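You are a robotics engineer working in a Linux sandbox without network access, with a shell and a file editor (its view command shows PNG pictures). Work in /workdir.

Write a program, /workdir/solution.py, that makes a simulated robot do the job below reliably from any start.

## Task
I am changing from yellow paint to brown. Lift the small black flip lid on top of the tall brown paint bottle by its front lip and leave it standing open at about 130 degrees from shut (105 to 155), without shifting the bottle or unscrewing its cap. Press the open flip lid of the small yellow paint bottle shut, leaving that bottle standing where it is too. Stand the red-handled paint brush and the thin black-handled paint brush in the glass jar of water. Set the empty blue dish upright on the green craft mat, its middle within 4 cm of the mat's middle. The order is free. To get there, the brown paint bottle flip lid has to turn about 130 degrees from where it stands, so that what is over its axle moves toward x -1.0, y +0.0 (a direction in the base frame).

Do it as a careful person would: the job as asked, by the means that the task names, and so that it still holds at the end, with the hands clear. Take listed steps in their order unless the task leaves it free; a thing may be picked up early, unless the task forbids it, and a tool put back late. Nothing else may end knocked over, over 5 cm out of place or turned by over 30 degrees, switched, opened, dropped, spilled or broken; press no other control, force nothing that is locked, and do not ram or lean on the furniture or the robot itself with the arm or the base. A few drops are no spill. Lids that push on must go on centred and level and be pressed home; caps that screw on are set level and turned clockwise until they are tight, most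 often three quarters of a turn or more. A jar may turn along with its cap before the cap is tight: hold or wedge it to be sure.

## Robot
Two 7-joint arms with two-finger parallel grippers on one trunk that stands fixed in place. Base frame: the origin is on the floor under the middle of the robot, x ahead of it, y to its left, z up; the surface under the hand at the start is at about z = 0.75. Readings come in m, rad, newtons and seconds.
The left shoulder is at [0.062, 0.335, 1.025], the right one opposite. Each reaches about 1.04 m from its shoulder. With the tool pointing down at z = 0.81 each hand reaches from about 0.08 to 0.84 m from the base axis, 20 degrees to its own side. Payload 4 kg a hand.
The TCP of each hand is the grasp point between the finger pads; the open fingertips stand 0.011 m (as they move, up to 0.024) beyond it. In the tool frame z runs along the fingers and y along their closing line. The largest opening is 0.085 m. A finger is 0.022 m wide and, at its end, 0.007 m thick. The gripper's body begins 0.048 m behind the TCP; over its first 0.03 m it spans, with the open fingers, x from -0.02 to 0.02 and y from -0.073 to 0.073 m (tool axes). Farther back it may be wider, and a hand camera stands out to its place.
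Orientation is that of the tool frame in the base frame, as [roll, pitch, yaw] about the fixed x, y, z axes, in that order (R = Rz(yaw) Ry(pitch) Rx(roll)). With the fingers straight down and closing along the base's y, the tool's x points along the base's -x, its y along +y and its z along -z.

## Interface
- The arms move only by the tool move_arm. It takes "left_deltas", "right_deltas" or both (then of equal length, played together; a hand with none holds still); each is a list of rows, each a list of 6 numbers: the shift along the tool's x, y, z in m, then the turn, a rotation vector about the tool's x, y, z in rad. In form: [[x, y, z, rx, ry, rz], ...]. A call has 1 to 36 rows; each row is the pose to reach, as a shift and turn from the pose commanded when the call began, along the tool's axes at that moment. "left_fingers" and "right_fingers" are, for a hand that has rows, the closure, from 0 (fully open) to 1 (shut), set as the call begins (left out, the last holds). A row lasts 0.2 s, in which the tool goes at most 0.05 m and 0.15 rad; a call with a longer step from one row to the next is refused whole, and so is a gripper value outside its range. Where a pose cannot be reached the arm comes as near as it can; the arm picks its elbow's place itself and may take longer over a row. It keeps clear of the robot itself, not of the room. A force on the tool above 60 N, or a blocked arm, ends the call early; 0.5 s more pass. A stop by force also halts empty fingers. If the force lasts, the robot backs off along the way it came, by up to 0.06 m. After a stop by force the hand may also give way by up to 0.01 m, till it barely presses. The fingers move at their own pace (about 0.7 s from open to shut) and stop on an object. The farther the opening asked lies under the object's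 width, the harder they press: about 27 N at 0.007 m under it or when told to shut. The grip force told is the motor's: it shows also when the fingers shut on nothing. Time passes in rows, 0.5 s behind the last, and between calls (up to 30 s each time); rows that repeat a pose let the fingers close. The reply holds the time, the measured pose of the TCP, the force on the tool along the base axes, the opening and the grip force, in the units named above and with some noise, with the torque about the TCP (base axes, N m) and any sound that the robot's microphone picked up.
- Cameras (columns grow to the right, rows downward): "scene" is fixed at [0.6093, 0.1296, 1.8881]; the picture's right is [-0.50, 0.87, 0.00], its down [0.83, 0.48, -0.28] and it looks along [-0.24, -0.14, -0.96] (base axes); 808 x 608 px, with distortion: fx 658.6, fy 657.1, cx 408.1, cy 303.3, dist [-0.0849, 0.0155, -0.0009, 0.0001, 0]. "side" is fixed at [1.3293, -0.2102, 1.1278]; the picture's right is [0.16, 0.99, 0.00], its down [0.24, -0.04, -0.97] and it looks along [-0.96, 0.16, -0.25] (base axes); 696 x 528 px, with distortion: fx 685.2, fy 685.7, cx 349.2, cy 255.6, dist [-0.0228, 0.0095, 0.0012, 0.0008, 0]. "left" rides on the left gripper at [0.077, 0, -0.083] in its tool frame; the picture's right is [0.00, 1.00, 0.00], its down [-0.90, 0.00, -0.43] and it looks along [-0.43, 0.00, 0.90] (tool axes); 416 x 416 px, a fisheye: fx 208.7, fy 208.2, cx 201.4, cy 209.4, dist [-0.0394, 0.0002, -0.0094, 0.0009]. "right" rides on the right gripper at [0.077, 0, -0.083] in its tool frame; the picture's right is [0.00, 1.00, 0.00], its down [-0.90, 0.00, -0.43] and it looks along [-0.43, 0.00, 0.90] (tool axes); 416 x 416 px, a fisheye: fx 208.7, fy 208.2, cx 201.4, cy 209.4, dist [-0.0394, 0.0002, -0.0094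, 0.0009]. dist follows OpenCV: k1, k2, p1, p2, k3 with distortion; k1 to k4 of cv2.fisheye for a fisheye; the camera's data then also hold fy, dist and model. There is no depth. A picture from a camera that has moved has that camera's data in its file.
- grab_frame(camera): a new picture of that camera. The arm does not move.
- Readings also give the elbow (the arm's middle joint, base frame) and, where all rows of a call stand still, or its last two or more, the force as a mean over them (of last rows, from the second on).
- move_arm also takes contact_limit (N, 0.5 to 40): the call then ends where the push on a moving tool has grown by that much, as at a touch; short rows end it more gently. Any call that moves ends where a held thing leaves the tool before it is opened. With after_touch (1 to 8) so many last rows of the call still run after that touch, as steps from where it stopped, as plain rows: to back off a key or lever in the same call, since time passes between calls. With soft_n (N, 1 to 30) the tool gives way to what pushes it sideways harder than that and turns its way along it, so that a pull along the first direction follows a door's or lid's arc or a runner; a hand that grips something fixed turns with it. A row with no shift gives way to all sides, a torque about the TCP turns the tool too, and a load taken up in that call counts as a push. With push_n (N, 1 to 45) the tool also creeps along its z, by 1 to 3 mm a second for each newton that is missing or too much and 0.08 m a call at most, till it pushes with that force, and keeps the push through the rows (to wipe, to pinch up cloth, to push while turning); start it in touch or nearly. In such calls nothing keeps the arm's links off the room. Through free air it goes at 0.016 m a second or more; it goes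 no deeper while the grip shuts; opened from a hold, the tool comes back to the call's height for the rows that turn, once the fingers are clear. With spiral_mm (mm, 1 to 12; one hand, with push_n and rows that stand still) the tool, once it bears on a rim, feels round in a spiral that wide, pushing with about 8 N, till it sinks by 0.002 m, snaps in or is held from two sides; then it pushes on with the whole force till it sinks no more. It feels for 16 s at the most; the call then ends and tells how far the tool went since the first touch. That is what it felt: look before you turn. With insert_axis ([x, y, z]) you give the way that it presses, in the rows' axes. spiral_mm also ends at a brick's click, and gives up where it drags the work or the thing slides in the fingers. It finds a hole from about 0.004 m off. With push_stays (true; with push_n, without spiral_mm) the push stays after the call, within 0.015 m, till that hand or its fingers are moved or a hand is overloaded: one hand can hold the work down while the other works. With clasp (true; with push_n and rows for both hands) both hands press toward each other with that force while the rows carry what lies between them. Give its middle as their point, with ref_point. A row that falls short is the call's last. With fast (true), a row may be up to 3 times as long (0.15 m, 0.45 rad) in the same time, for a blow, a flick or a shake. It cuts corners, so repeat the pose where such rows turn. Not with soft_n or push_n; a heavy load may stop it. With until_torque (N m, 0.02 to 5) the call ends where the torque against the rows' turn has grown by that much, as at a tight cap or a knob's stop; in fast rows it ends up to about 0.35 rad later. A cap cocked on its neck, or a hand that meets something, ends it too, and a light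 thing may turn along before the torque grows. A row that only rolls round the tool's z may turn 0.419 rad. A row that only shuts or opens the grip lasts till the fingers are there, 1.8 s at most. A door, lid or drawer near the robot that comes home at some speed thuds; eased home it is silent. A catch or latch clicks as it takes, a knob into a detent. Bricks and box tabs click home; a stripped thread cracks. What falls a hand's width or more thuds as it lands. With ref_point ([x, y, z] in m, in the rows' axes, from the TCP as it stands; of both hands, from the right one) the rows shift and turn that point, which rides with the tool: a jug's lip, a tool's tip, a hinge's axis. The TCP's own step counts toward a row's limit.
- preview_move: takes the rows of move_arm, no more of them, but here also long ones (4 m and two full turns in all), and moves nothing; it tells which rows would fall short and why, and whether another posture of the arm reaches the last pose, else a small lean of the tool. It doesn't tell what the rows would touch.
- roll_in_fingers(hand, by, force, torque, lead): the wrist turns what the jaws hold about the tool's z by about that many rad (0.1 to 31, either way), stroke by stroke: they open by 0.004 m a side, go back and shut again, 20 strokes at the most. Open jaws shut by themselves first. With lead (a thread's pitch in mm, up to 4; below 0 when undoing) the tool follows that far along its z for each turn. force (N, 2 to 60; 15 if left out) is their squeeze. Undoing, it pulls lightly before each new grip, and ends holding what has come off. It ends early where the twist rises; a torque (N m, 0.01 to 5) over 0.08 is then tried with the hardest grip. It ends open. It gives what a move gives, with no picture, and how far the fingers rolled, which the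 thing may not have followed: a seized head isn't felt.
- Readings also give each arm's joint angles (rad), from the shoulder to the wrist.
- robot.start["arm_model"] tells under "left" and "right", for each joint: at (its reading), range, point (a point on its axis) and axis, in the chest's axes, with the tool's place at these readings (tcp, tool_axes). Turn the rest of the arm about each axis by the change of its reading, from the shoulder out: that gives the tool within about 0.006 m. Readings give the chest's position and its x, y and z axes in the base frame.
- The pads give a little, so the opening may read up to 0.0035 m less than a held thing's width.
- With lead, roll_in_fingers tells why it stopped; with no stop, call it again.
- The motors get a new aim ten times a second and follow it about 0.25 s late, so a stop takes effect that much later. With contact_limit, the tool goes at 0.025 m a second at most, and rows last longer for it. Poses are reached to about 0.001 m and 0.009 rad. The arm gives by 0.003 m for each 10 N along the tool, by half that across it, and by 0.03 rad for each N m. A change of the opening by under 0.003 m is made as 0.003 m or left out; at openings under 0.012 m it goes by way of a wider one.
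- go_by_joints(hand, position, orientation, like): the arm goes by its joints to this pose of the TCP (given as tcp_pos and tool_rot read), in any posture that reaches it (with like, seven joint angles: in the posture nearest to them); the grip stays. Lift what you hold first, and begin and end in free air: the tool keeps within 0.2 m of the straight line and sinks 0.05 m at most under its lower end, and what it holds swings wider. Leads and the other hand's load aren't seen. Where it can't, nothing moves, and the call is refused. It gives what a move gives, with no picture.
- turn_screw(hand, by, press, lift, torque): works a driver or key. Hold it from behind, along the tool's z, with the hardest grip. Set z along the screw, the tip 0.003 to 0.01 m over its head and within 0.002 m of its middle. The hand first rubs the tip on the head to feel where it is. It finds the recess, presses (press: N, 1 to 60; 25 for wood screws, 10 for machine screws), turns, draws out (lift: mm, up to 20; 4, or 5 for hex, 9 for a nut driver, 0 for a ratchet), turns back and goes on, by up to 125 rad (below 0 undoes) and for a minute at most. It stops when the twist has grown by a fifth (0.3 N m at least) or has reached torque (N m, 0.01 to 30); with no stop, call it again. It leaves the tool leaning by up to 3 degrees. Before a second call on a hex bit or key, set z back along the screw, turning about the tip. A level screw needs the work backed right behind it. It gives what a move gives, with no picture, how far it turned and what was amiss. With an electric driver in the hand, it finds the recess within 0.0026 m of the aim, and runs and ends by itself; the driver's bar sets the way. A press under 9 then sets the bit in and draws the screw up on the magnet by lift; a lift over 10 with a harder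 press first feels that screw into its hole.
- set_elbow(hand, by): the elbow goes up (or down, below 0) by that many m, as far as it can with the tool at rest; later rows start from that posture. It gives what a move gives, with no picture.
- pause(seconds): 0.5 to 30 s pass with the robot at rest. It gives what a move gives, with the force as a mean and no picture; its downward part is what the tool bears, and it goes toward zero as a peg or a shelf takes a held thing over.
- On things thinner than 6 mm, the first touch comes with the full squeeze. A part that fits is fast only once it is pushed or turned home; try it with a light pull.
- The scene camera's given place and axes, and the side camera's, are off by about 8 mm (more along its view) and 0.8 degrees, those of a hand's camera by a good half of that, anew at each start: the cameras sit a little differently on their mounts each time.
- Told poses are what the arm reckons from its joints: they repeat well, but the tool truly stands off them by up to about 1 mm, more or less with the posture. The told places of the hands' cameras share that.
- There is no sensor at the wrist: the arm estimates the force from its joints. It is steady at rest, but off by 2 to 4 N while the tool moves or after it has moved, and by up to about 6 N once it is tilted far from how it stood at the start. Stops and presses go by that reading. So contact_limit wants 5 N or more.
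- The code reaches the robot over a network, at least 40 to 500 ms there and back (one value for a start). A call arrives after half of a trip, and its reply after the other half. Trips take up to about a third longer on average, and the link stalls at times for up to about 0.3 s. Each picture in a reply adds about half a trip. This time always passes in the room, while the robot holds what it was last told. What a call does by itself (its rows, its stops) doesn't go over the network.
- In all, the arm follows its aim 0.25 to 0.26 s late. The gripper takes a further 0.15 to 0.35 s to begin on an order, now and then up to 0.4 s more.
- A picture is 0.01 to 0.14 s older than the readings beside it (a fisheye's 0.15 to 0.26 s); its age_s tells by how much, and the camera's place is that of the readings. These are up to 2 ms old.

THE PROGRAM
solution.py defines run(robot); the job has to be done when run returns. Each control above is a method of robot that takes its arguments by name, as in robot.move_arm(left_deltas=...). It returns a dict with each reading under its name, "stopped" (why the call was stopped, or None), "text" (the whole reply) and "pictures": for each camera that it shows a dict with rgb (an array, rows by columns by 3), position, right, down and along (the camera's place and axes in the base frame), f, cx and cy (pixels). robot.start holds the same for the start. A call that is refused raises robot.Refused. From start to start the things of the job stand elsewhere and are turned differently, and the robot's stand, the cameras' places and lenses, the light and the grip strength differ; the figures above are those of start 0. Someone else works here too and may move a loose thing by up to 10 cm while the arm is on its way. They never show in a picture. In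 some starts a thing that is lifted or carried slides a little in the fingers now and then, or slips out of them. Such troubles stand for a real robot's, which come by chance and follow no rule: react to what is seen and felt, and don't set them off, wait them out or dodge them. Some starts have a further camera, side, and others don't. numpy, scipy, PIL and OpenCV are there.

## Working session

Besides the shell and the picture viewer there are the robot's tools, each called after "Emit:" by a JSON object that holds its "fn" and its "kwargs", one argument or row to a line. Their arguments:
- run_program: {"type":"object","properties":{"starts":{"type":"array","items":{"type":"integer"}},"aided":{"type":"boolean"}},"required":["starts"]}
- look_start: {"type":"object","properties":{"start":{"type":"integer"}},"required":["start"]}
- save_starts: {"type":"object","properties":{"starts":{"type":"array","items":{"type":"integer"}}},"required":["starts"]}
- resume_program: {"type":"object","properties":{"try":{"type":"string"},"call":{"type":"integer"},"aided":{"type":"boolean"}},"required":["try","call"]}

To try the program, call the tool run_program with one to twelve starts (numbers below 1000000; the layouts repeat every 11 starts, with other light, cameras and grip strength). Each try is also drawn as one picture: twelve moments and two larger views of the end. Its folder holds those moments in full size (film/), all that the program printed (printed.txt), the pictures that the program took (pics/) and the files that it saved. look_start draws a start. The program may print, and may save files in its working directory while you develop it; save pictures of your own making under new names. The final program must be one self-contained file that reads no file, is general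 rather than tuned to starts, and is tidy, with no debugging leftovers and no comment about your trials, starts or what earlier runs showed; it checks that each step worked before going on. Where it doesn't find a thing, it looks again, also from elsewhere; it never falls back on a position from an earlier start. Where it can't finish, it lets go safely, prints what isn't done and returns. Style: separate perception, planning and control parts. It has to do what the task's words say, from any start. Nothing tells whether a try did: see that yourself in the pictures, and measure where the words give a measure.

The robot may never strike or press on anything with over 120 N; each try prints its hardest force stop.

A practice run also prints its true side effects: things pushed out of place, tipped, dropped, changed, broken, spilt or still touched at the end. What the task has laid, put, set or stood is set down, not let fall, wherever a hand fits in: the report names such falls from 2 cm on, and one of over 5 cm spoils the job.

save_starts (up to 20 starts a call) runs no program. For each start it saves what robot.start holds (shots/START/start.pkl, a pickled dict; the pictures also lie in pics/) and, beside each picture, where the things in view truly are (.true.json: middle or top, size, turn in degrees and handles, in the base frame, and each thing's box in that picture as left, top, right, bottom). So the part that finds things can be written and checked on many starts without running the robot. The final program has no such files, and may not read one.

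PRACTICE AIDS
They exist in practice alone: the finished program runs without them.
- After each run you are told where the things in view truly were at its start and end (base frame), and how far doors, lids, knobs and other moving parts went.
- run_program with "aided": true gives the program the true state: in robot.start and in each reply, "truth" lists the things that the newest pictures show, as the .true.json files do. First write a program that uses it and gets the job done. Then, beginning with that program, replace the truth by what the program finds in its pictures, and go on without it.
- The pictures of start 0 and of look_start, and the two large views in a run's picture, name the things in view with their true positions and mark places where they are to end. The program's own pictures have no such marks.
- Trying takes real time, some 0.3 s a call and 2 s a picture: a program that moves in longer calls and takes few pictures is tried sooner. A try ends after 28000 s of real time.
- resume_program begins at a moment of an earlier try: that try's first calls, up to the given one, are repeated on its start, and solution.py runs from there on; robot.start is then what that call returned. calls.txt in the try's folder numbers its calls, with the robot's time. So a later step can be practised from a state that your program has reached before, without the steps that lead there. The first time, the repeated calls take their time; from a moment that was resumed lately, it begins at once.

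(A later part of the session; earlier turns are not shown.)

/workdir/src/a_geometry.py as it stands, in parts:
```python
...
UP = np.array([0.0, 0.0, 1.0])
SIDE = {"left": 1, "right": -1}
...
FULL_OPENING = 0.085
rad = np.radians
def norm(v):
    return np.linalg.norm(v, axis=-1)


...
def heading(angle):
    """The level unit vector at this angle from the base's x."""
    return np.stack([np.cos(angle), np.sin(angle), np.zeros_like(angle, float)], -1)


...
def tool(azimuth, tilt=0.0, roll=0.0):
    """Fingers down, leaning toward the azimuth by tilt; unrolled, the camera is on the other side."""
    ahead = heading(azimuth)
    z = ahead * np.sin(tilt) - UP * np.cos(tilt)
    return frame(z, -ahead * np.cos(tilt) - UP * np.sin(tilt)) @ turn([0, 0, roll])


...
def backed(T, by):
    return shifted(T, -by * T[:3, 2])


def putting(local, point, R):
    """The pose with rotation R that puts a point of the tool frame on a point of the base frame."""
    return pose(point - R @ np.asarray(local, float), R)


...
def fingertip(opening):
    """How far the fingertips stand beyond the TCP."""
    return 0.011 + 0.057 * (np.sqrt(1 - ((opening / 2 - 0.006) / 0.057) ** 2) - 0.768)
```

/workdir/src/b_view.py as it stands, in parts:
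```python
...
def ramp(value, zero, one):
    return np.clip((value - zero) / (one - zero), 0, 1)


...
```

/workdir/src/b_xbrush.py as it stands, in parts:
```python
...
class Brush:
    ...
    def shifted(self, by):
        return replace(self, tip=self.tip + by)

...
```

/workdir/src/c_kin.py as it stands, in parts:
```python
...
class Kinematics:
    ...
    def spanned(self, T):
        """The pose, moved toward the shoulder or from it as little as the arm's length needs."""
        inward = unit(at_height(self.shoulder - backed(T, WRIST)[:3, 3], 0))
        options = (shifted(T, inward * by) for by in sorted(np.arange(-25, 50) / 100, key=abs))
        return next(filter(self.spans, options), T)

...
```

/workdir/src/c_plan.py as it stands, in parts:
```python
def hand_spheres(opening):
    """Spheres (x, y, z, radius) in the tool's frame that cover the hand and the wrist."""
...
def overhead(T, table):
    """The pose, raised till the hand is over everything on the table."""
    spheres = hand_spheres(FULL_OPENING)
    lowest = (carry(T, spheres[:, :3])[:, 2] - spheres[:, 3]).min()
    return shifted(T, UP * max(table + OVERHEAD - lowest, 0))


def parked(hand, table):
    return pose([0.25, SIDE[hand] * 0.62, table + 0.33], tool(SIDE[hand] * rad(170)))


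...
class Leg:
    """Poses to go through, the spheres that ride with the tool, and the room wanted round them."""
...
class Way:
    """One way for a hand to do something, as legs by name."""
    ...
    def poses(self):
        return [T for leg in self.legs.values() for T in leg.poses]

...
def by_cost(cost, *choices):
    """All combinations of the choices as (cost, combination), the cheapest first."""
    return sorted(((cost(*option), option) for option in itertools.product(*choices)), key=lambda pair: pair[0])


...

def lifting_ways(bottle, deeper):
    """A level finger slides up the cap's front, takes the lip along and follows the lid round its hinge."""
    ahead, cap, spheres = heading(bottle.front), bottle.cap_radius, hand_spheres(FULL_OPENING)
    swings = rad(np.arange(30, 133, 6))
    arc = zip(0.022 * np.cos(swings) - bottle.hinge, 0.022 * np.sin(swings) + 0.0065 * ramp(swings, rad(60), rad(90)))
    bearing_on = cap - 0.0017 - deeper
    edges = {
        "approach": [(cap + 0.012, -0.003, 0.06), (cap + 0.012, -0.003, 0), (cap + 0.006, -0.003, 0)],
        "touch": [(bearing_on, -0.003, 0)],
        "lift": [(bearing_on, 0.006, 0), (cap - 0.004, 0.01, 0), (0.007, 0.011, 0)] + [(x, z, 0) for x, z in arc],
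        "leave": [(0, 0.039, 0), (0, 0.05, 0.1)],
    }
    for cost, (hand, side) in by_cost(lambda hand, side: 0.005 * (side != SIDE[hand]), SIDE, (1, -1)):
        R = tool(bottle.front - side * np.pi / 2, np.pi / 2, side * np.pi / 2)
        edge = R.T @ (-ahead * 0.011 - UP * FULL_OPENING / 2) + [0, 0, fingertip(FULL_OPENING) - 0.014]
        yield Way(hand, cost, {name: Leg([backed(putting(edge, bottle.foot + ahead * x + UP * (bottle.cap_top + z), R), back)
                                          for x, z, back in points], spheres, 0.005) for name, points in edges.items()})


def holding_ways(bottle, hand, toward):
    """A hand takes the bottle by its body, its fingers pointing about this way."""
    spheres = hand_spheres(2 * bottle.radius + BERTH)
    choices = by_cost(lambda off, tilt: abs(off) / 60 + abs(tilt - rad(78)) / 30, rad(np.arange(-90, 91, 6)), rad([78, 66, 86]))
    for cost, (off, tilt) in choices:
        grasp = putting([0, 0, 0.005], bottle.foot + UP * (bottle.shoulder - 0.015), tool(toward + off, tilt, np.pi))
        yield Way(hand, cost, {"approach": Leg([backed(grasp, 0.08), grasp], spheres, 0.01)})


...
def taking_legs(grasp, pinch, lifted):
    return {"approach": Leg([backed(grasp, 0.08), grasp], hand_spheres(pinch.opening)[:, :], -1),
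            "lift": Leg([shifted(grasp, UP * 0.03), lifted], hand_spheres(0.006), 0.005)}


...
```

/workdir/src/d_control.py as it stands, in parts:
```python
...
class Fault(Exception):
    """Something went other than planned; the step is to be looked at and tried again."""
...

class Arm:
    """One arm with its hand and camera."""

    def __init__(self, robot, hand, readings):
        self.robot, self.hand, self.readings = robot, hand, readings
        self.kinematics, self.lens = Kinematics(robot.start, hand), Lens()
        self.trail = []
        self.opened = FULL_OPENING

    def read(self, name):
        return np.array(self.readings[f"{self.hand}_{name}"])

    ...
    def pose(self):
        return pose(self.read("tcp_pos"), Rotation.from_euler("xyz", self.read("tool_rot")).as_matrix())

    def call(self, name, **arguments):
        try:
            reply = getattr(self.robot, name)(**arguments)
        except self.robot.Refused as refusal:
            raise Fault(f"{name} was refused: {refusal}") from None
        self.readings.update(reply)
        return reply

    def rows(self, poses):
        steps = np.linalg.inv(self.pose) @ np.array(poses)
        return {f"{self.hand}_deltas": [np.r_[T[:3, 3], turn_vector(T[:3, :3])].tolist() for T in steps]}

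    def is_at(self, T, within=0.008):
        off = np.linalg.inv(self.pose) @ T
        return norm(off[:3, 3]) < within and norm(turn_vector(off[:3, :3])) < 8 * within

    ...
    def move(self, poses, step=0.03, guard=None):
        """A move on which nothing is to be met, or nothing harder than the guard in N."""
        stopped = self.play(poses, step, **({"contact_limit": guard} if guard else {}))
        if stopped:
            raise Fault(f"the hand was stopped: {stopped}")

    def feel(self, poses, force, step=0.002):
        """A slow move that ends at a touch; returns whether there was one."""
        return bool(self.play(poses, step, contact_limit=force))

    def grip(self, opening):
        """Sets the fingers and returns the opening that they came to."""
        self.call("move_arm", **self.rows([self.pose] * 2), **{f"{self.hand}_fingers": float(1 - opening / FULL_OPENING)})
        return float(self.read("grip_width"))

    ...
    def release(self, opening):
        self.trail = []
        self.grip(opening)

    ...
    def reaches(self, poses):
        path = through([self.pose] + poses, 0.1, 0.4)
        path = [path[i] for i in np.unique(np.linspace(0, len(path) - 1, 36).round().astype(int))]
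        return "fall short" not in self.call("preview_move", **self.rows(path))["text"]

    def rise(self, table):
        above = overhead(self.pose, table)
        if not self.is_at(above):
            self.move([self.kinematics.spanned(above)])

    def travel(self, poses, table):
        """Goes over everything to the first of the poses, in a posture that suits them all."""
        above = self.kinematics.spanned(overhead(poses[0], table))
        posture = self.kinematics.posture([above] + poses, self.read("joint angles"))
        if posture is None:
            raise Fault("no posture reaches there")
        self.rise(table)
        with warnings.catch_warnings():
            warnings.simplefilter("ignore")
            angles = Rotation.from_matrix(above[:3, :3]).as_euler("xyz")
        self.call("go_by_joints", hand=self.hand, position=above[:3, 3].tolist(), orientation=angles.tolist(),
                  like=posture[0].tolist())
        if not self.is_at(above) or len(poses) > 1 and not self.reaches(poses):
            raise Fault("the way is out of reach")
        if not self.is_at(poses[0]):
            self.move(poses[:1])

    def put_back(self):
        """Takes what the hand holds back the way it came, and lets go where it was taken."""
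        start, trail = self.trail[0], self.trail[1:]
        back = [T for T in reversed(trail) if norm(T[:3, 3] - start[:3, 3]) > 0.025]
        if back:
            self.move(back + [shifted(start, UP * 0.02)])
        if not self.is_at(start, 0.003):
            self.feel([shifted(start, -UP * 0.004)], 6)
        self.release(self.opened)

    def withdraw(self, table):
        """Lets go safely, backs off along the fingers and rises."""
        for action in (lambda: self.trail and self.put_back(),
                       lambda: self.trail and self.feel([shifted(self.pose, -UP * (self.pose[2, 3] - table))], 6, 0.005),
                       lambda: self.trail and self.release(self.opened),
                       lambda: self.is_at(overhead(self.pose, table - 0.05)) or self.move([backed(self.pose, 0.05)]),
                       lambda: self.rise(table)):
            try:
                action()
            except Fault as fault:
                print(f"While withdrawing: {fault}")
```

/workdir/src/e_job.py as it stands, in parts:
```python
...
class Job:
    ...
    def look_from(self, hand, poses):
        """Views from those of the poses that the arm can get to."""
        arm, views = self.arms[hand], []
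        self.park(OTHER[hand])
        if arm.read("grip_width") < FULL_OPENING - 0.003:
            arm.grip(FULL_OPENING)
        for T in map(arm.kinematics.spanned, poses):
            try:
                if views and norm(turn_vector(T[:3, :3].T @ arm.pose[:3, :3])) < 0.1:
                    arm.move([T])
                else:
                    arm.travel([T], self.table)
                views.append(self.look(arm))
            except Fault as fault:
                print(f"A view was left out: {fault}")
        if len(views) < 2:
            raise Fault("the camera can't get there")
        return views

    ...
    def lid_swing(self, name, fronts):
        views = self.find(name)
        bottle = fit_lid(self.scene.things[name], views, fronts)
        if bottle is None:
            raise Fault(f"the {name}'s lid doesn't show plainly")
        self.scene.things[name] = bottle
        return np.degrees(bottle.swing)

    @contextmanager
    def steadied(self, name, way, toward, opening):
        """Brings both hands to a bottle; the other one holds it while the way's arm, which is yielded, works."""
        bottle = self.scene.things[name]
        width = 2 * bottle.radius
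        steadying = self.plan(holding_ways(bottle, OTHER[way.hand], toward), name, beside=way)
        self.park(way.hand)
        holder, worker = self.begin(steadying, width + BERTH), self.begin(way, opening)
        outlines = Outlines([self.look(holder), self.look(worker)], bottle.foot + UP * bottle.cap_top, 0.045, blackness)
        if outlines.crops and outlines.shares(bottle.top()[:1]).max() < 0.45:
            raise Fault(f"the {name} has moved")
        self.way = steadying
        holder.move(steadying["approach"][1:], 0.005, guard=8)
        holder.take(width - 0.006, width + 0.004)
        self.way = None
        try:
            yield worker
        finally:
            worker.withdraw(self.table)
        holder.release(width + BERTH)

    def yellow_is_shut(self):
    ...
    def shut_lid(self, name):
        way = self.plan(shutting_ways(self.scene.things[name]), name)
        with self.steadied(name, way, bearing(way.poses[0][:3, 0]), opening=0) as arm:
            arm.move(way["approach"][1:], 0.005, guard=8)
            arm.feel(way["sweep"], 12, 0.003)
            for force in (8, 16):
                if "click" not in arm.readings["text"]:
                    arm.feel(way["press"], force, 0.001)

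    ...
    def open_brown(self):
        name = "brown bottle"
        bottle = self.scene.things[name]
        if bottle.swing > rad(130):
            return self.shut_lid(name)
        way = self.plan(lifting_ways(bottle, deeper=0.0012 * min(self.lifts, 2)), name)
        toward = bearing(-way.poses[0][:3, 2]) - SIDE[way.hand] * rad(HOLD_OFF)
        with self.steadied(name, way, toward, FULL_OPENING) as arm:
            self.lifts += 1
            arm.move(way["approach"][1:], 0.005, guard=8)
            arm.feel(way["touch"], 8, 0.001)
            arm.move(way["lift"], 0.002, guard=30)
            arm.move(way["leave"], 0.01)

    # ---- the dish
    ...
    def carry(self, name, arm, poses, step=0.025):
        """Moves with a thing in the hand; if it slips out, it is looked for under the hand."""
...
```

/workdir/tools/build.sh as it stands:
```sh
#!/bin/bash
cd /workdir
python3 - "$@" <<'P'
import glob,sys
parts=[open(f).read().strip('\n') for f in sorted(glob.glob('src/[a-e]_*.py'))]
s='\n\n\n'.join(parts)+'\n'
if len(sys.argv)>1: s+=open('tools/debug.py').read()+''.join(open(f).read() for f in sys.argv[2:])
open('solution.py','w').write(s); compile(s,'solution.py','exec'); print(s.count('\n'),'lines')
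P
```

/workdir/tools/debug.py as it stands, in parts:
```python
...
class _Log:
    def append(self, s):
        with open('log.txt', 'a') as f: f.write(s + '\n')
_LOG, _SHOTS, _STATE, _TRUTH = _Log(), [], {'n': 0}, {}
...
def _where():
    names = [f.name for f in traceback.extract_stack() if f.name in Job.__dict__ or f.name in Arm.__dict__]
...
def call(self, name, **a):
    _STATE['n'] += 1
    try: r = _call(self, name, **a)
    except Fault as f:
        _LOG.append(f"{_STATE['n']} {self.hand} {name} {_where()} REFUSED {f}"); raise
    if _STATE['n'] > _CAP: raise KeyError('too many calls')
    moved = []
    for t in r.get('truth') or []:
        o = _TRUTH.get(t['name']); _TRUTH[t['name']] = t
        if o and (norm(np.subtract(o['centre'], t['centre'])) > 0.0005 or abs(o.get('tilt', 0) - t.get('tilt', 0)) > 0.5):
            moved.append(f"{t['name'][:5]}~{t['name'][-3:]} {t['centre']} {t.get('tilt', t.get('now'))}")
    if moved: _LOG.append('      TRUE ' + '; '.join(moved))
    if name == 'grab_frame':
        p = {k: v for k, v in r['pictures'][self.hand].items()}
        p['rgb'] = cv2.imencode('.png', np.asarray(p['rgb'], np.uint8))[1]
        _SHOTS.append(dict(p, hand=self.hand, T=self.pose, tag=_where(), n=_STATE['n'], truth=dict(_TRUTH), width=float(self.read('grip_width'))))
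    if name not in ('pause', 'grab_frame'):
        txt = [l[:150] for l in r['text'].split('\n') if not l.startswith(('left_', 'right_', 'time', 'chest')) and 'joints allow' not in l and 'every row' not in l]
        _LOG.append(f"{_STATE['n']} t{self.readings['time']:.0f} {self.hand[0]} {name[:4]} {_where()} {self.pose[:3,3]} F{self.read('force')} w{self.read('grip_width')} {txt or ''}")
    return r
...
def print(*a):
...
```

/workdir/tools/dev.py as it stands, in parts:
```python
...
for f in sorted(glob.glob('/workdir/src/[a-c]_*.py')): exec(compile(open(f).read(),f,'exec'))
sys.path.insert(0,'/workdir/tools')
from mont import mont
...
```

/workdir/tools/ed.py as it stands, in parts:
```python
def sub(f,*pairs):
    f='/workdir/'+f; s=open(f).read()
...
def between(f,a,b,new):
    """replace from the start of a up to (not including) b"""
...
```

Emit:
{"fn": "resume_program", "kwargs": {
  "try": "012_start47",
  "call": 133,
  "aided": true
}}

```text
start 47: the program ran to its end; ended at 294 s after 17 calls; force stops 0; side effects: none; picture: runs/015_start47/film.png
truly, at the start (base frame, m): brown paint bottle flip lid middle [0.637, 0.101, 0.9], turned to -0.0 degrees (shut 0.0, open 165.0); flat paint brush middle [0.664, -0.275, 0.754], turned -180.0 degrees; brush water jar middle [0.546, -0.336, 0.797], turned -179.0 degrees; round paint brush middle [0.779, -0.275, 0.754], turned -179.0 degrees; blue mixing dish middle [0.605, -0.245, 0.764], turned 90.0 degrees; green craft mat middle [0.503, 0.301, 0.751], turned 145.0 degrees; yellow paint bottle flip lid middle [0.503, -0.203, 0.855], turned to 100.0 degrees (shut 0.0, open 165.0); loaded glue stick middle [0.337, 0.011, 0.881], slid to 0.0 (shut 0.0, open 0.055); white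 paint bottle flip lid middle [0.491, -0.245, 0.846], turned to -0.0 degrees (shut 0.0, open 165.0); brown paint bottle cap middle [0.637, 0.101, 0.889], turned 90.0 degrees; white paint bottle cap middle [0.49, -0.245, 0.835], turned 75.0 degrees; yellow paint bottle cap middle [0.52, -0.2, 0.835], turned 100.0 degrees; hot glue gun middle [0.354, -0.006, 0.827], turned 90.0 degrees; glue gun plug middle [0.412, -0.352, 0.789], turned 90.0 degrees; glue gun trigger middle [0.351, -0.003, 0.806], turned to -0.0 degrees (shut 0.0, open 20.0); white paint bottle middle [0.49, -0.245, 0.794], turned 75.0 degrees
truly, at the end (base frame, m): brown paint bottle flip lid middle [0.611, 0.1, 0.905], turned to 135.1 degrees (shut 0.0, open 165.0); flat paint brush middle [0.664, -0.275, 0.754], turned -180.0 degrees; brush water jar middle [0.546, -0.336, 0.797], turned -179.0 degrees; round paint brush middle [0.779, -0.275, 0.754], turned -179.0 degrees; blue mixing dish middle [0.605, -0.245, 0.764], turned 90.0 degrees; green craft mat middle [0.503, 0.301, 0.751], turned 145.0 degrees; yellow paint bottle flip lid middle [0.519, -0.2, 0.846], turned to -0.0 degrees (shut 0.0, open 165.0); brown paint bottle cap middle [0.637, 0.1, 0.889], turned 90.0 degrees; brown paint bottle middle [0.637, 0.1, 0.821], turned 90.0 degrees; decoupage glue bottle flip lid middle [0.696, 0.11, 0.842], turned to -0.0 degrees (shut 0.0, open 165.0); decoupage glue bottle cap middle [0.695, 0.11, 0.832], turned 98.0 degrees; decoupage glue bottle middle [0.695, 0.11, 0.793], turned 98.0 degrees; grey paper strip middle [0.592, 0.015, 0.75], its own corners [[0.61, 0.006, 0.75], [0.614, 0.011, 0.75], [0.575, 0.024, 0.75], [0.571, 0.019, 0.75]], 100% lying open; pink mixing cup middle [0.609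, -0.008, 0.758], turned 90.0 degrees; white paper offcut middle [0.534, 0.083, 0.75], its own corners [[0.545, 0.073, 0.75], [0.543, 0.099, 0.75], [0.53, 0.102, 0.75], [0.517, 0.06, 0.75]], 100% lying open; pale blue paper middle [0.74, 0.055, 0.75], its own corners [[0.772, 0.04, 0.75], [0.756, 0.103, 0.75], [0.713, 0.065, 0.75], [0.717, 0.013, 0.75]], 100% lying open
truly, parts that move: brown paint bottle flip lid turns from 0 (shut) to 165 (open) degrees: -0 at the start, -0 to 135.1 on the way, 135.1 at the end; yellow paint bottle flip lid turns from 0 (shut) to 165 (open) degrees: 100 at the start, -0 to 100 on the way, -0 at the end; loaded glue stick slides from 0 (shut) to 55 (open) mm: 0 at the start, 0 to 0 on the way, 0 at the end; white paint bottle flip lid turns from 0 (shut) to 165 (open) degrees: -0 at the start, -0 to -0 on the way, -0 at the end; glue gun trigger turns from 0 (shut) to 20 (open) degrees: -0 at the start, -0 to -0 on the way, -0 at the end; decoupage glue bottle flip lid turns from 0 (shut) to 165 (open) degrees: -0 at the start, -0 to -0 on the way, -0 at the end
x axis [ 1.  0. -0.] edge [-0.011     -0.0425    -0.0029953]
None edge 19.2 -2.9 F [-1. -2. -1.] H [0. 0. 0.] cap [0.638, 0.101, 0.889] 0 lid -0.0  
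[2.4 0.2 0.7]
press edge 18.9 -2.7 F [-1. -2. -1.] H [ 0.6  0.4 -0.4] cap [0.638, 0.101, 0.889] 0 lid -0.0  
[-0.4 -3.7 14.3]
touch edge 13.6 -2.6 F [ 4. -3. -1.] H [ 0.1  0.7 -0.3] cap [0.637, 0.102, 0.889] 0 lid -0.0  
0 edge 13.1 -2.5 F [ 4. -3. -4.] H [-0.3  1.2 -0.1] cap [0.637, 0.102, 0.889] 1 lid -0.0  
1 edge 12.9 -1.7 F [ 4. -2. -7.] H [-0.6  1.6 -0.1] cap [0.637, 0.103, 0.889] 1 lid -0.0  
2 edge 12.8 -1.5 F [  3.  -2. -10.] H [-0.7  2.2 -0.1] cap [0.637, 0.103, 0.889] 1 lid -0.0  
3 edge 12.6 9.7 F [ 1. -0. -1.] H [-0.2  3.1  0. ] cap [0.637, 0.104, 0.889] 1 lid 13.4  
(14, 10.5) edge 12.7 10.0 F [ 0. -1. -1.] H [ 0.1  3.2 -0.1] cap [0.638, 0.104, 0.889] 0 lid 14.6  
(7, 11) edge 9.3 13.3 F [ 6. -2.  1.] H [-1.6  3.4  0.1] cap [0.636, 0.104, 0.89] 1 lid 21.9  
(np.float64(0.4), np.float64(16.3)) edge -1.6 14.2 F [-0. -1. -1.] H [ 0.   3.2 -0.6] cap [0.638, 0.104, 0.889] 0 lid 48.5  
(np.float64(-9.7), np.float64(25.4)) edge -10.1 25.1 F [-0. -1. -1.] H [ 0.2  3.1 -0.6] cap [0.638, 0.104, 0.889] 0 lid 82.5  
(np.float64(-18.9), np.float64(28.0)) edge -18.3 27.6 F [-1. -1. -1.] H [ 0.2  3.1 -0.7] cap [0.638, 0.104, 0.889] 0 lid 102.6  
(np.float64(-27.2), np.float64(24.3)) edge -28.2 25.0 F [-2. -1.  0.] H [ 0.2  3.1 -0.7] cap [0.638, 0.104, 0.889] 0 lid 135.0  
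(0, 39) edge 0.7 38.5 F [-3. -0. -2.] H [ 0.3  3.  -0.7] cap [0.638, 0.104, 0.889] 0 lid 135.1  
unpress edge 0.7 38.6 F [-2. -0. -1.] H [-0.3  0.4 -0.5] cap [0.637, 0.101, 0.889] 0 lid 135.1  
open edge 0.7 38.5 F [-2. -0. -1.] H [-0.4  0.   0.3] cap [0.637, 0.1, 0.889] 0 lid 135.1
```

```bash
cd /workdir; grep -h -B6 -A3 "REFUSED" runs/01[12]*/log.txt | cut -c1-330 | head -60; ls runs/011_start44; grep -c . runs/011*/log.txt; grep -h '!!!' runs/011*/log.txt | sort | uniq -c | sort -rn | head -30
```

```text
calls.txt
film
film.png
pics
printed.txt
solution.pygrep: runs/011*/log.txt: No such file or directory
grep: runs/011*/log.txt: No such file or directory
```

```bash
cd /workdir; grep -h -i "refus" runs/011*/printed.txt runs/011*/calls.txt | cut -c1-400 | head; ls runs/011_start*/; grep -n -i -B3 -A3 "refus" runs/011*/calls.txt | cut -c1-300 | head -40
```

```text
[3973] A view was left out: go_by_joints was refused: it found no way there; nothing moved
runs/011_start30/:
calls.txt
film
film.png
pics
printed.txt
solution.py

runs/011_start38/:
calls.txt
film
film.png
pics
printed.txt
solution.py

runs/011_start44/:
calls.txt
film
film.png
pics
printed.txt
solution.py

runs/011_start47/:
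calls.txt
film
film.png
pics
printed.txt
solution.py
```

```bash
cd /workdir; grep -l "no way" runs/011*/printed.txt; f=$(grep -l "no way" runs/011*/printed.txt); d=$(dirname $f); grep -c go_by $d/calls.txt; sed -n '3968,3976p' $d/calls.txt | cut -c1-420; for r in runs/011* runs/012*; do echo $r $(grep -c go_by $r/calls.txt) $(wc -l < $r/calls.txt); done
```

```text
runs/011_start44/printed.txt
1542
3968 6875.0 s move_arm
3969 6876.5 s move_arm
3970 6877.6 s move_arm
3971 6879.5 s move_arm
3972 6881.5 s move_arm
3973 6891.4 s go_by_joints
3974 6892.6 s pause
3975 6892.8 s grab_frame
3976 6894.3 s move_arm
runs/011_start30 463 1953
runs/011_start38 734 3018
runs/011_start44 1542 5969
runs/011_start47 347 1413
runs/012_start30 34 175
runs/012_start44 34 175
runs/012_start47 44 247
```

```bash
cd /workdir; cat tools/ed.py; python3 - <<'E'
import sys; sys.path.insert(0,'/workdir/tools')
from ed import *
between('src/c_plan.py','def lifting_ways','def holding_ways','''def lifting_ways(bottle, deeper):
    """A level finger slides up the cap's front and lifts the lip; then it goes under the lid and round the hinge."""
    ahead, cap, spheres = heading(bottle.front), bottle.cap_radius, hand_spheres(FULL_OPENING)
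    swings = rad(np.linspace(30, 122, 16))
    arc = zip(0.022 * np.cos(swings) - bottle.hinge, 0.022 * np.sin(swings) + 0.0065 * ramp(swings, rad(60), rad(90)))
    bearing_on = cap - 0.0017 - deeper
    edges = {
        "approach": [(cap + 0.012, -0.003, 0.06), (cap + 0.012, -0.003, 0), (cap + 0.006, -0.003, 0)],
        "touch": [(bearing_on, -0.003, 0)],
        "lift": [(bearing_on, 0.012, 0), (cap - 0.005, 0.0155, 0), (cap + 0.004, 0.0145, 0)],
        "swing": [(cap + 0.004, 0.0105, 0), (0.007, 0.0105, 0)] + [(x, z, 0) for x, z in arc],
        "leave": [(0, 0.039, 0), (0, 0.05, 0.1)],
    }
    for cost, (hand, side) in by_cost(lambda hand, side: 0.005 * (side != SIDE[hand]), SIDE, (1, -1)):
        R = tool(bottle.front - side * np.pi / 2, np.pi / 2, side * np.pi / 2)
        edge = R.T @ (-ahead * 0.011 - UP * FULL_OPENING / 2) + [0, 0, fingertip(FULL_OPENING) - 0.014]

        def placed(x, z, back):
            return backed(putting(edge, bottle.foot + ahead * x + UP * (bottle.cap_top + z), R), back)

        legs = {name: Leg([placed(*point) for point in points], spheres, 0.005) for name, points in edges.items()}
        yield Way(hand, cost, legs)


''')
sub('src/d_control.py','''    def grip(self, opening):''','''    def lean(self, by):
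        """Shifts the arm's aim; where something is in the way, the arm's give turns that into a push."""
        count = 1 + int(norm(by) / 0.004)
        if self.call("move_arm", **self.rows([shifted(self.pose, by * (k + 1) / count) for k in range(count)]))["stopped"]:
            raise Fault("the hand was stopped")

    def pry(self, rise, most):
        """Pulls upward, harder step by step, till the hand has risen so far; returns the hardest pull in N."""
        height, rest, hardest = self.pose[2, 3], self.read("force")[2], 0
        while self.pose[2, 3] < height + rise:
            self.lean(UP * 0.003)
            hardest = max(hardest, rest - self.read("force")[2])
            if hardest > most:
                raise Fault("what the hand pulls at doesn't give")
        return hardest

    def grip(self, opening):''')
between('src/d_control.py','    def travel(','    def put_back','''    def swing(self, T, joints):
        with warnings.catch_warnings():
            warnings.simplefilter("ignore")
            angles = Rotation.from_matrix(T[:3, :3]).as_euler("xyz")
        self.call("go_by_joints", hand=self.hand, position=T[:3, 3].tolist(), orientation=angles.tolist(),
                  like=joints.tolist())

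    def travel(self, poses, table):
        """Goes over everything to the first of the poses, in a posture that suits them all."""
        above = self.kinematics.spanned(overhead(poses[0], table))
        posture = self.kinematics.posture([above] + poses, self.read("joint angles"))
        if posture is None:
            raise Fault("no posture reaches there")
        self.rise(table)
        try:
            self.swing(above, posture[0])
        except Fault:
            self.swing(parked(self.hand, table), posture[0])
            self.swing(above, posture[0])
        if not self.is_at(above) or len(poses) > 1 and not self.reaches(poses):
            raise Fault("the way is out of reach")
        if not self.is_at(poses[0]):
            self.move(poses[:1])

''')
s=open('src/d_control.py').read()
s=s[:s.index('    def withdraw(')]+'''    def withdraw(self, table):
        """Lets go safely, backs off along the fingers and rises."""
        if self.trail:
            with noted("Putting back"):
                self.put_back()
        if self.trail:
            with noted("Setting down"):
                self.feel([shifted(self.pose, -UP * (self.pose[2, 3] - table))], 6, 0.005)
            with noted("Letting go"):
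                self.release(self.opened)
        if not self.is_at(overhead(self.pose, table - 0.05)):
            with noted("Backing off"):
                self.move([backed(self.pose, 0.05)])
        with noted("Rising"):
            self.rise(table)
'''
s=s.replace('''class Arm:''','''@contextmanager
def noted(doing):
    """A fault in this block is told and passed over."""
    try:
        yield
    except Fault as fault:
        print(f"{doing}: {fault}")


class Arm:''')
open('src/d_control.py','w').write(s)
sub('src/e_job.py','''            try:
                if views and norm''','''            with noted("Taking a view"):
                if views and norm''','''            except Fault as fault:
                print(f"A view was left out: {fault}")
''','',
'''    def steadied(self, name, way, toward, opening):
        """Brings both hands to a bottle; the other one holds it while the way's arm, which is yielded, works."""''',
'''    def steadied(self, name, way, toward, opening, down):
        """Brings both hands to a bottle; the other one holds it down while the way's arm, which is yielded, works."""''',
'''        try:
            yield worker
        finally:
            worker.withdraw(self.table)
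''','''        holder.lean(-UP * down)
        try:
            yield worker
        finally:
            worker.withdraw(self.table)
            holder.lean(UP * down)
''','opening=0) as arm','opening=0, down=0.003) as arm',
'''        with self.steadied(name, way, toward, FULL_OPENING) as arm:
            self.lifts += 1
            arm.move(way["approach"][1:], 0.005, guard=8)
            arm.feel(way["touch"], 8, 0.001)
            arm.move(way["lift"], 0.002, guard=30)
            arm.move(way["leave"], 0.01)
''','''        with self.steadied(name, way, toward, opening=FULL_OPENING, down=0.012) as arm:
            arm.move(way["approach"][1:], 0.005, guard=8)
            try:
                if bottle.swing < rad(35):
                    self.lifts += 1
                    arm.feel(way["touch"], 8, 0.001)
                    arm.pry(0.011, 35)
                    arm.move(way["lift"], 0.002, guard=12)
                arm.move(way["swing"], 0.002, guard=12)
            except Fault:
                arm.lean(heading(bottle.front) * 0.025)
                raise
            arm.move(way["leave"], 0.01)
''')
sub('src/c_plan.py','hand_spheres(pinch.opening)[:, :], -1)','hand_spheres(pinch.opening), -1)')
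E
grep -n "hardest" src/d_control.py
```

```text
def sub(f,*pairs):
    f='/workdir/'+f; s=open(f).read()
    for a,b in zip(pairs[::2],pairs[1::2]):
        assert s.count(a)==1,(s.count(a),a[:80]); s=s.replace(a,b)
    open(f,'w').write(s)
def between(f,a,b,new):
    """replace from the start of a up to (not including) b"""
    f='/workdir/'+f; s=open(f).read(); assert s.count(a)==1,(s.count(a),a); i=s.index(a); j=s.index(b,i+1) if b else len(s)
    open(f,'w').write(s[:i]+new+s[j:])
90:        """Pulls upward, harder step by step, till the hand has risen so far; returns the hardest pull in N."""
91:        height, rest, hardest = self.pose[2, 3], self.read("force")[2], 0
94:            hardest = max(hardest, rest - self.read("force")[2])
95:            if hardest > most:
97:        return hardest
```

```bash
cd /workdir; python3 - <<'E'
import sys; sys.path.insert(0,'/workdir/tools')
from ed import *
between('src/d_control.py','    def pry(','    def grip(','''    def pry(self, rise):
        """Pulls upward, harder step by step, till the hand has risen so far; returns the hardest pull in N."""
        height, rest, pulls = self.pose[2, 3], self.read("force")[2], []
        while len(pulls) < 12:
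            self.lean(UP * 0.003)
            pulls.append(rest - self.read("force")[2])
            if self.pose[2, 3] > height + rise:
                return max(pulls)
        raise Fault("what the hand pulls at doesn't give")

''')
sub('src/e_job.py','''                    arm.pry(0.011, 35)
''','''                    if arm.pry(0.011) < 5 and bottle.swing < rad(6):
                        raise Fault("the finger missed the lip")
''')
# debug: log the held thing relative to the tool
sub('tools/debug.py','''    if moved: _LOG.append('      TRUE ' + '; '.join(moved))
''','''    if moved: _LOG.append('      TRUE ' + '; '.join(moved))
    if self.trail or name == 'move_arm' and 'take' in _where():
        for t in r.get('truth') or []:
            if ('brush' in t['name'] and 'jar' not in t['name'] or 'dish' in t['name']) and norm(np.subtract(t['centre'], self.pose[:3, 3])) < 0.09:
                _LOG.append(f"      HELD {t['name'][:5]} {(carry(np.linalg.inv(self.pose), t['centre']) * 1000).round(0)} tilt {t.get('tilt')}")
''')
E
tools/build.sh debug
```

```text
1774 lines
```

Emit:
{"fn": "run_program", "kwargs": {
  "starts": [58,101,102,103],
  "aided": true
}}

```text
start 58: the program ran to its end; ended at 1712 s after 802 calls; force stops 0; side effects: none; picture: runs/016_start58/film.png
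truly, at the start (base frame, m): brown paint bottle flip lid middle [0.637, 0.101, 0.9], turned to -0.0 degrees (shut 0.0, open 165.0); flat paint brush middle [0.664, -0.275, 0.754], turned -180.0 degrees; brush water jar middle [0.546, -0.336, 0.797], turned -179.0 degrees; round paint brush middle [0.779, -0.275, 0.754], turned -179.0 degrees; blue mixing dish middle [0.605, -0.245, 0.764], turned 90.0 degrees; green craft mat middle [0.503, 0.301, 0.751], turned 145.0 degrees; yellow paint bottle flip lid middle [0.503, -0.203, 0.855], turned to 100.0 degrees (shut 0.0, open 165.0); white paint bottle flip lid middle [0.491, -0.245, 0.846], turned to -0.0 degrees (shut 0.0, open 165.0); white paint bottle cap middle [0.49, -0.245, 0.835], turned 75.0 degrees; yellow paint bottle cap middle [0.52, -0.2, 0.835], turned 100.0 degrees; glue gun plug middle [0.412, -0.352, 0.789], turned 90.0 degrees; white paint bottle middle [0.49, -0.245, 0.794], turned 75.0 degrees; yellow paint bottle middle [0.52, -0.2, 0.794], turned 100.0 degrees; heat tool plug middle [0.412, -0.448, 0.789], turned 90.0 degrees; loaded glue stick middle [0.337, 0.011, 0.881], slid to 0.0 (shut 0.0, open 0.055); yellow paint dish middle [0.615, -0.155, 0.764], turned 90.0 degrees
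truly, at the end (base frame, m): brown paint bottle flip lid middle [0.61, 0.101, 0.907], turned to 121.0 degrees (shut 0.0, open 165.0); flat paint brush middle [0.543, -0.354, 0.836], turned 160.0 degrees; brush water jar middle [0.546, -0.336, 0.797], turned -179.0 degrees; round paint brush middle [0.507, -0.135, 0.754], turned -58.0 degrees; blue mixing dish middle [0.502, 0.3, 0.766], turned 90.0 degrees; green craft mat middle [0.503, 0.301, 0.751], turned 145.0 degrees; yellow paint bottle flip lid middle [0.522, -0.201, 0.846], turned to -0.0 degrees (shut 0.0, open 165.0); yellow paint bottle cap middle [0.521, -0.201, 0.835], turned 99.0 degrees; yellow paint bottle middle [0.521, -0.201, 0.794], turned 99.0 degrees; white glue stick middle [0.563, -0.039, 0.755], turned 63.0 degrees; yellow paint dish middle [0.615, -0.155, 0.764], turned 90.0 degrees; pale green paper strip middle [0.475, -0.046, 0.75], its own corners [[0.483, -0.059, 0.75], [0.472, -0.031, 0.75], [0.466, -0.034, 0.75], [0.478, -0.062, 0.75]], 100% lying open; square paper chip middle [0.545, -0.002, 0.75], turned 90.0 degrees; white paint bottle cap middle [0.49, -0.245, 0.835], turned 75.0 degrees; white paint bottle flip lid middle [0.491, -0.245, 0.846], turned to -0.0 degrees (shut 0.0, open 165.0); white paint bottle middle [0.49, -0.245, 0.794], turned 75.0 degrees
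truly, parts that move: brown paint bottle flip lid turns from 0 (shut) to 165 (open) degrees: -0 at the start, -0 to 121 on the way, 121 at the end; yellow paint bottle flip lid turns from 0 (shut) to 165 (open) degrees: 100 at the start, -0 to 100 on the way, -0 at the end; white paint bottle flip lid turns from 0 (shut) to 165 (open) degrees: -0 at the start, -0 to -0 on the way, -0 at the end; loaded glue stick slides from 0 (shut) to 55 (open) mm: 0 at the start, 0 to 0 on the way, 0 at the end; glue gun switch slides from 0 (shut) to 5 (open) mm: -0 at the start, -0 to -0 on the way, -0 at the end; glue gun trigger turns from 0 (shut) to 20 (open) degrees: -0 at the start, -0 to -0 on the way, -0 at the end; decoupage glue bottle flip lid turns from 0 (shut) to 165 (open) degrees: -0 at the start, -0 to -0 on the way, -0 at the end; heat tool switch slides from 0 (shut) to 6 (open) mm: 0 at the start, 0 to 0 on the way, 0 at the end
[216] Trying to open the brown bottle's lid: the hand was stopped: stopped in row 15 (left hand): the force on the tool changed by as mu
[399] Trying to stand the black brush in the jar: the way is out of reach
[427] Trying to stand the black brush in the jar: the way is out of reach
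[455] Trying to stand the black brush in the jar: the way is out of reach
[483] Trying to stand the black brush in the jar: the way is out of reach
[526] Trying to stand the black brush in the jar: the brush met something on its way into the jar
[618] Trying to stand the black brush in the jar: the way is out of reach
[646] Trying to stand the black brush in the jar: the way is out of reach
[674] Trying to stand the black brush in the jar: the way is out of reach
[717] Trying to stand the black brush in the jar: the brush met something on its way into the jar
[753] Trying to stand the black brush in the jar: the way is out of reach
[796] Trying to stand the black brush in the jar: the brush met something on its way into the jar
[802]  **options)
  File "solution.py", line 1728, in call
    if _STATE['n'] > _CAP: raise KeyError('too many calls')

start 101: the program ran to its end; ended at 910 s after 441 calls; force stops 0; side effects: none; picture: runs/016_start101/film.png
truly, at the start (base frame, m): brown paint bottle flip lid middle [0.588, 0.1, 0.9], turned to -0.0 degrees (shut 0.0, open 165.0); flat paint brush middle [0.614, -0.275, 0.754], turned -180.0 degrees; brush water jar middle [0.461, -0.338, 0.797], turned 0.0 degrees; round paint brush middle [0.729, -0.275, 0.754], turned -179.0 degrees; blue mixing dish middle [0.555, -0.245, 0.764], turned 90.0 degrees; green craft mat middle [0.454, 0.3, 0.751], turned 145.0 degrees; yellow paint bottle flip lid middle [0.453, -0.203, 0.855], turned to 100.0 degrees (shut 0.0, open 165.0); brown paint bottle cap middle [0.587, 0.1, 0.889], turned 90.0 degrees; white paint bottle flip lid middle [0.44, -0.245, 0.846], turned to -0.0 degrees (shut 0.0, open 165.0); white paint bottle cap middle [0.44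, -0.245, 0.835], turned 75.0 degrees; loaded glue stick middle [0.287, 0.011, 0.881], slid to 0.0 (shut 0.0, open 0.055); yellow paint bottle cap middle [0.47, -0.2, 0.835], turned 100.0 degrees; glue gun plug middle [0.361, -0.352, 0.789], turned 90.0 degrees; brown paint bottle middle [0.587, 0.1, 0.821], turned 90.0 degrees; heat tool plug middle [0.361, -0.448, 0.789], turned 90.0 degrees; white paint bottle middle [0.44, -0.245, 0.794], turned 75.0 degrees
truly, at the end (base frame, m): brown paint bottle flip lid middle [0.562, 0.099, 0.907], turned to 122.3 degrees (shut 0.0, open 165.0); flat paint brush middle [0.461, -0.357, 0.837], turned 147.0 degrees; brush water jar middle [0.461, -0.338, 0.797], turned 0.0 degrees; round paint brush middle [0.449, -0.35, 0.832], turned 124.0 degrees; blue mixing dish middle [0.454, 0.299, 0.766], turned 90.0 degrees; green craft mat middle [0.454, 0.3, 0.751], turned 145.0 degrees; yellow paint bottle flip lid middle [0.47, -0.2, 0.846], turned to -0.0 degrees (shut 0.0, open 165.0); heat tool plug middle [0.361, -0.448, 0.789], turned 90.0 degrees; heat tool switch middle [0.534, -0.54, 0.803], slid to 0.0 (shut 0.0, open 0.006); glue gun plug middle [0.361, -0.352, 0.789], turned 90.0 degrees; craft heat tool middle [0.538, -0.511, 0.776], turned 82.0 degrees
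truly, parts that move: brown paint bottle flip lid turns from 0 (shut) to 165 (open) degrees: -0 at the start, -0 to 122.3 on the way, 122.3 at the end; yellow paint bottle flip lid turns from 0 (shut) to 165 (open) degrees: 100 at the start, -0 to 100 on the way, -0 at the end; white paint bottle flip lid turns from 0 (shut) to 165 (open) degrees: -0 at the start, -0 to -0 on the way, -0 at the end; loaded glue stick slides from 0 (shut) to 55 (open) mm: 0 at the start, 0 to 0 on the way, 0 at the end; decoupage glue bottle flip lid turns from 0 (shut) to 165 (open) degrees: -0 at the start, -0 to -0 on the way, -0 at the end; heat tool switch slides from 0 (shut) to 6 (open) mm: 0 at the start, 0 to 0 on the way, 0 at the end; glue gun trigger turns from 0 (shut) to 20 (open) degrees: -0 at the start, -0 to -0 on the way, -0 at the end; glue gun switch slides from 0 (shut) to 5 (open) mm: -0 at the start, -0 to -0 on the way, -0 at the end
[441] The job is done.
[441] real 907 cpu 129

start 102: the program ran to its end; ended at 1522 s after 801 calls; force stops 0; side effects: none; picture: runs/016_start102/film.png
truly, at the start (base frame, m): brown paint bottle flip lid middle [0.637, 0.101, 0.9], turned to -0.0 degrees (shut 0.0, open 165.0); flat paint brush middle [0.664, -0.275, 0.754], turned -180.0 degrees; brush water jar middle [0.546, -0.336, 0.797], turned -179.0 degrees; round paint brush middle [0.779, -0.275, 0.754], turned -179.0 degrees; blue mixing dish middle [0.605, -0.245, 0.764], turned 90.0 degrees; green craft mat middle [0.503, 0.301, 0.751], turned 145.0 degrees; yellow paint bottle flip lid middle [0.503, -0.203, 0.855], turned to 100.0 degrees (shut 0.0, open 165.0); white paint bottle flip lid middle [0.491, -0.245, 0.846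], turned to -0.0 degrees (shut 0.0, open 165.0); white paint bottle cap middle [0.49, -0.245, 0.835], turned 75.0 degrees; loaded glue stick middle [0.337, 0.011, 0.881], slid to 0.0 (shut 0.0, open 0.055); yellow paint bottle cap middle [0.52, -0.2, 0.835], turned 100.0 degrees; brown paint bottle cap middle [0.637, 0.101, 0.889], turned 90.0 degrees; white paint bottle middle [0.49, -0.245, 0.794], turned 75.0 degrees; glue gun plug middle [0.412, -0.352, 0.789], turned 90.0 degrees; hot glue gun middle [0.354, -0.006, 0.827], turned 90.0 degrees; yellow paint bottle middle [0.52, -0.2, 0.794], turned 100.0 degrees
truly, at the end (base frame, m): brown paint bottle flip lid middle [0.613, 0.1, 0.907], turned to 122.7 degrees (shut 0.0, open 165.0); flat paint brush middle [0.542, -0.353, 0.836], turned 161.0 degrees; brush water jar middle [0.546, -0.336, 0.797], turned -179.0 degrees; round paint brush middle [0.491, -0.135, 0.754], turned 123.0 degrees; blue mixing dish middle [0.503, 0.3, 0.766], turned 90.0 degrees; green craft mat middle [0.503, 0.301, 0.751], turned 145.0 degrees; yellow paint bottle flip lid middle [0.52, -0.2, 0.846], turned to -0.0 degrees (shut 0.0, open 165.0); white paint bottle flip lid middle [0.491, -0.245, 0.846], turned to -0.0 degrees (shut 0.0, open 165.0); white paint bottle cap middle [0.49, -0.245, 0.835], turned 75.0 degrees; yellow paint bottle cap middle [0.519, -0.2, 0.835], turned 98.0 degrees; white paint bottle middle [0.49, -0.245, 0.794], turned 75.0 degrees; glue gun plug middle [0.412, -0.352, 0.789], turned 90.0 degrees; yellow paint bottle middle [0.519, -0.2, 0.794], turned 98.0 degrees; heat tool plug middle [0.412, -0.448, 0.789], turned 90.0 degrees; yellow paint dish middle [0.615, -0.155, 0.764], turned 90.0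 degrees; loaded glue stick middle [0.337, 0.011, 0.881], slid to 0.0 (shut 0.0, open 0.055)
truly, parts that move: brown paint bottle flip lid turns from 0 (shut) to 165 (open) degrees: -0 at the start, -0 to 122.7 on the way, 122.7 at the end; yellow paint bottle flip lid turns from 0 (shut) to 165 (open) degrees: 100 at the start, -0 to 100 on the way, -0 at the end; white paint bottle flip lid turns from 0 (shut) to 165 (open) degrees: -0 at the start, -0 to -0 on the way, -0 at the end; loaded glue stick slides from 0 (shut) to 55 (open) mm: 0 at the start, 0 to 0 on the way, 0 at the end; glue gun trigger turns from 0 (shut) to 20 (open) degrees: -0 at the start, -0 to -0 on the way, -0 at the end; glue gun switch slides from 0 (shut) to 5 (open) mm: -0 at the start, -0 to -0 on the way, -0 at the end; decoupage glue bottle flip lid turns from 0 (shut) to 165 (open) degrees: -0 at the start, -0 to -0 on the way, -0 at the end; heat tool switch slides from 0 (shut) to 6 (open) mm: 0 at the start, 0 to 0 on the way, 0 at the end
[213] Trying to open the brown bottle's lid: the finger missed the lip
[366] Trying to stand the black brush in the jar: what the hand held has slipped out
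[556] Trying to stand the black brush in the jar: the black brush isn't found
[715] Trying to stand the black brush in the jar: the fingers came to 0.000 m, which isn't the thing's width
[788] Trying to stand the black brush in the jar: the way is out of reach
[801] ^^^^^^^^^^^
  File "solution.py", line 1728, in call
    if _STATE['n'] > _CAP: raise KeyError('too many calls')

start 103: the program ran to its end; ended at 971 s after 530 calls; force stops 0; side effects: none; picture: runs/016_start103/film.png
truly, at the start (base frame, m): brown paint bottle flip lid middle [0.588, 0.15, 0.9], turned to -0.0 degrees (shut 0.0, open 165.0); flat paint brush middle [0.614, -0.225, 0.754], turned -180.0 degrees; brush water jar middle [0.469, -0.277, 0.797], turned -174.0 degrees; round paint brush middle [0.729, -0.225, 0.754], turned -179.0 degrees; blue mixing dish middle [0.555, -0.195, 0.764], turned 90.0 degrees; green craft mat middle [0.454, 0.35, 0.751], turned 145.0 degrees; yellow paint bottle flip lid middle [0.453, -0.153, 0.855], turned to 100.0 degrees (shut 0.0, open 165.0); loaded glue stick middle [0.287, 0.061, 0.881], slid to 0.0 (shut 0.0, open 0.055); white paint bottle flip lid middle [0.44, -0.195, 0.846], turned to -0.0 degrees (shut 0.0, open 165.0); white paint bottle cap middle [0.44, -0.195, 0.835], turned 75.0 degrees; yellow paint bottle cap middle [0.47, -0.15, 0.835], turned 100.0 degrees; hot glue gun middle [0.304, 0.044, 0.827], turned 90.0 degrees; white paint bottle middle [0.44, -0.195, 0.794], turned 75.0 degrees; brown paint bottle cap middle [0.587, 0.15, 0.889], turned 90.0 degrees; glue gun plug middle [0.361, -0.302, 0.789], turned 90.0 degrees; yellow paint bottle middle [0.47, -0.15, 0.794], turned 100.0 degrees
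truly, at the end (base frame, m): brown paint bottle flip lid middle [0.561, 0.148, 0.906], turned to 128.6 degrees (shut 0.0, open 165.0); flat paint brush middle [0.48, -0.291, 0.836], turned -133.0 degrees; brush water jar middle [0.469, -0.277, 0.797], turned -174.0 degrees; round paint brush middle [0.489, -0.275, 0.836], turned -133.0 degrees; blue mixing dish middle [0.454, 0.351, 0.766], turned 90.0 degrees; green craft mat middle [0.454, 0.35, 0.751], turned 145.0 degrees; yellow paint bottle flip lid middle [0.469, -0.15, 0.846], turned to -0.0 degrees (shut 0.0, open 165.0); heat tool plug middle [0.361, -0.398, 0.789], turned 90.0 degrees; heat tool switch middle [0.534, -0.49, 0.803], slid to 0.0 (shut 0.0, open 0.006); glue gun plug middle [0.361, -0.302, 0.789], turned 90.0 degrees; craft heat tool middle [0.538, -0.461, 0.776], turned 82.0 degrees
truly, parts that move: brown paint bottle flip lid turns from 0 (shut) to 165 (open) degrees: -0 at the start, -0 to 128.6 on the way, 128.6 at the end; yellow paint bottle flip lid turns from 0 (shut) to 165 (open) degrees: 100 at the start, -0 to 100 on the way, -0 at the end; loaded glue stick slides from 0 (shut) to 55 (open) mm: 0 at the start, 0 to 0 on the way, 0 at the end; white paint bottle flip lid turns from 0 (shut) to 165 (open) degrees: -0 at the start, -0 to -0 on the way, -0 at the end; glue gun trigger turns from 0 (shut) to 20 (open) degrees: -0 at the start, -0 to -0 on the way, -0 at the end; glue gun switch slides from 0 (shut) to 5 (open) mm: -0 at the start, -0 to -0 on the way, -0 at the end; decoupage glue bottle flip lid turns from 0 (shut) to 165 (open) degrees: -0 at the start, -0 to -0 on the way, -0 at the end; heat tool switch slides from 0 (shut) to 6 (open) mm: 0 at the start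, 0 to 0 on the way, 0 at the end
[133] Trying to shut the yellow bottle's lid: go_by_joints was refused: it found no way there; nothing moved
[260] Trying to open the brown bottle's lid: the hand was stopped: stopped in row 15 (left hand): the force on the tool changed by as mu
[530] The job is done.
[530] real 995 cpu 132
```

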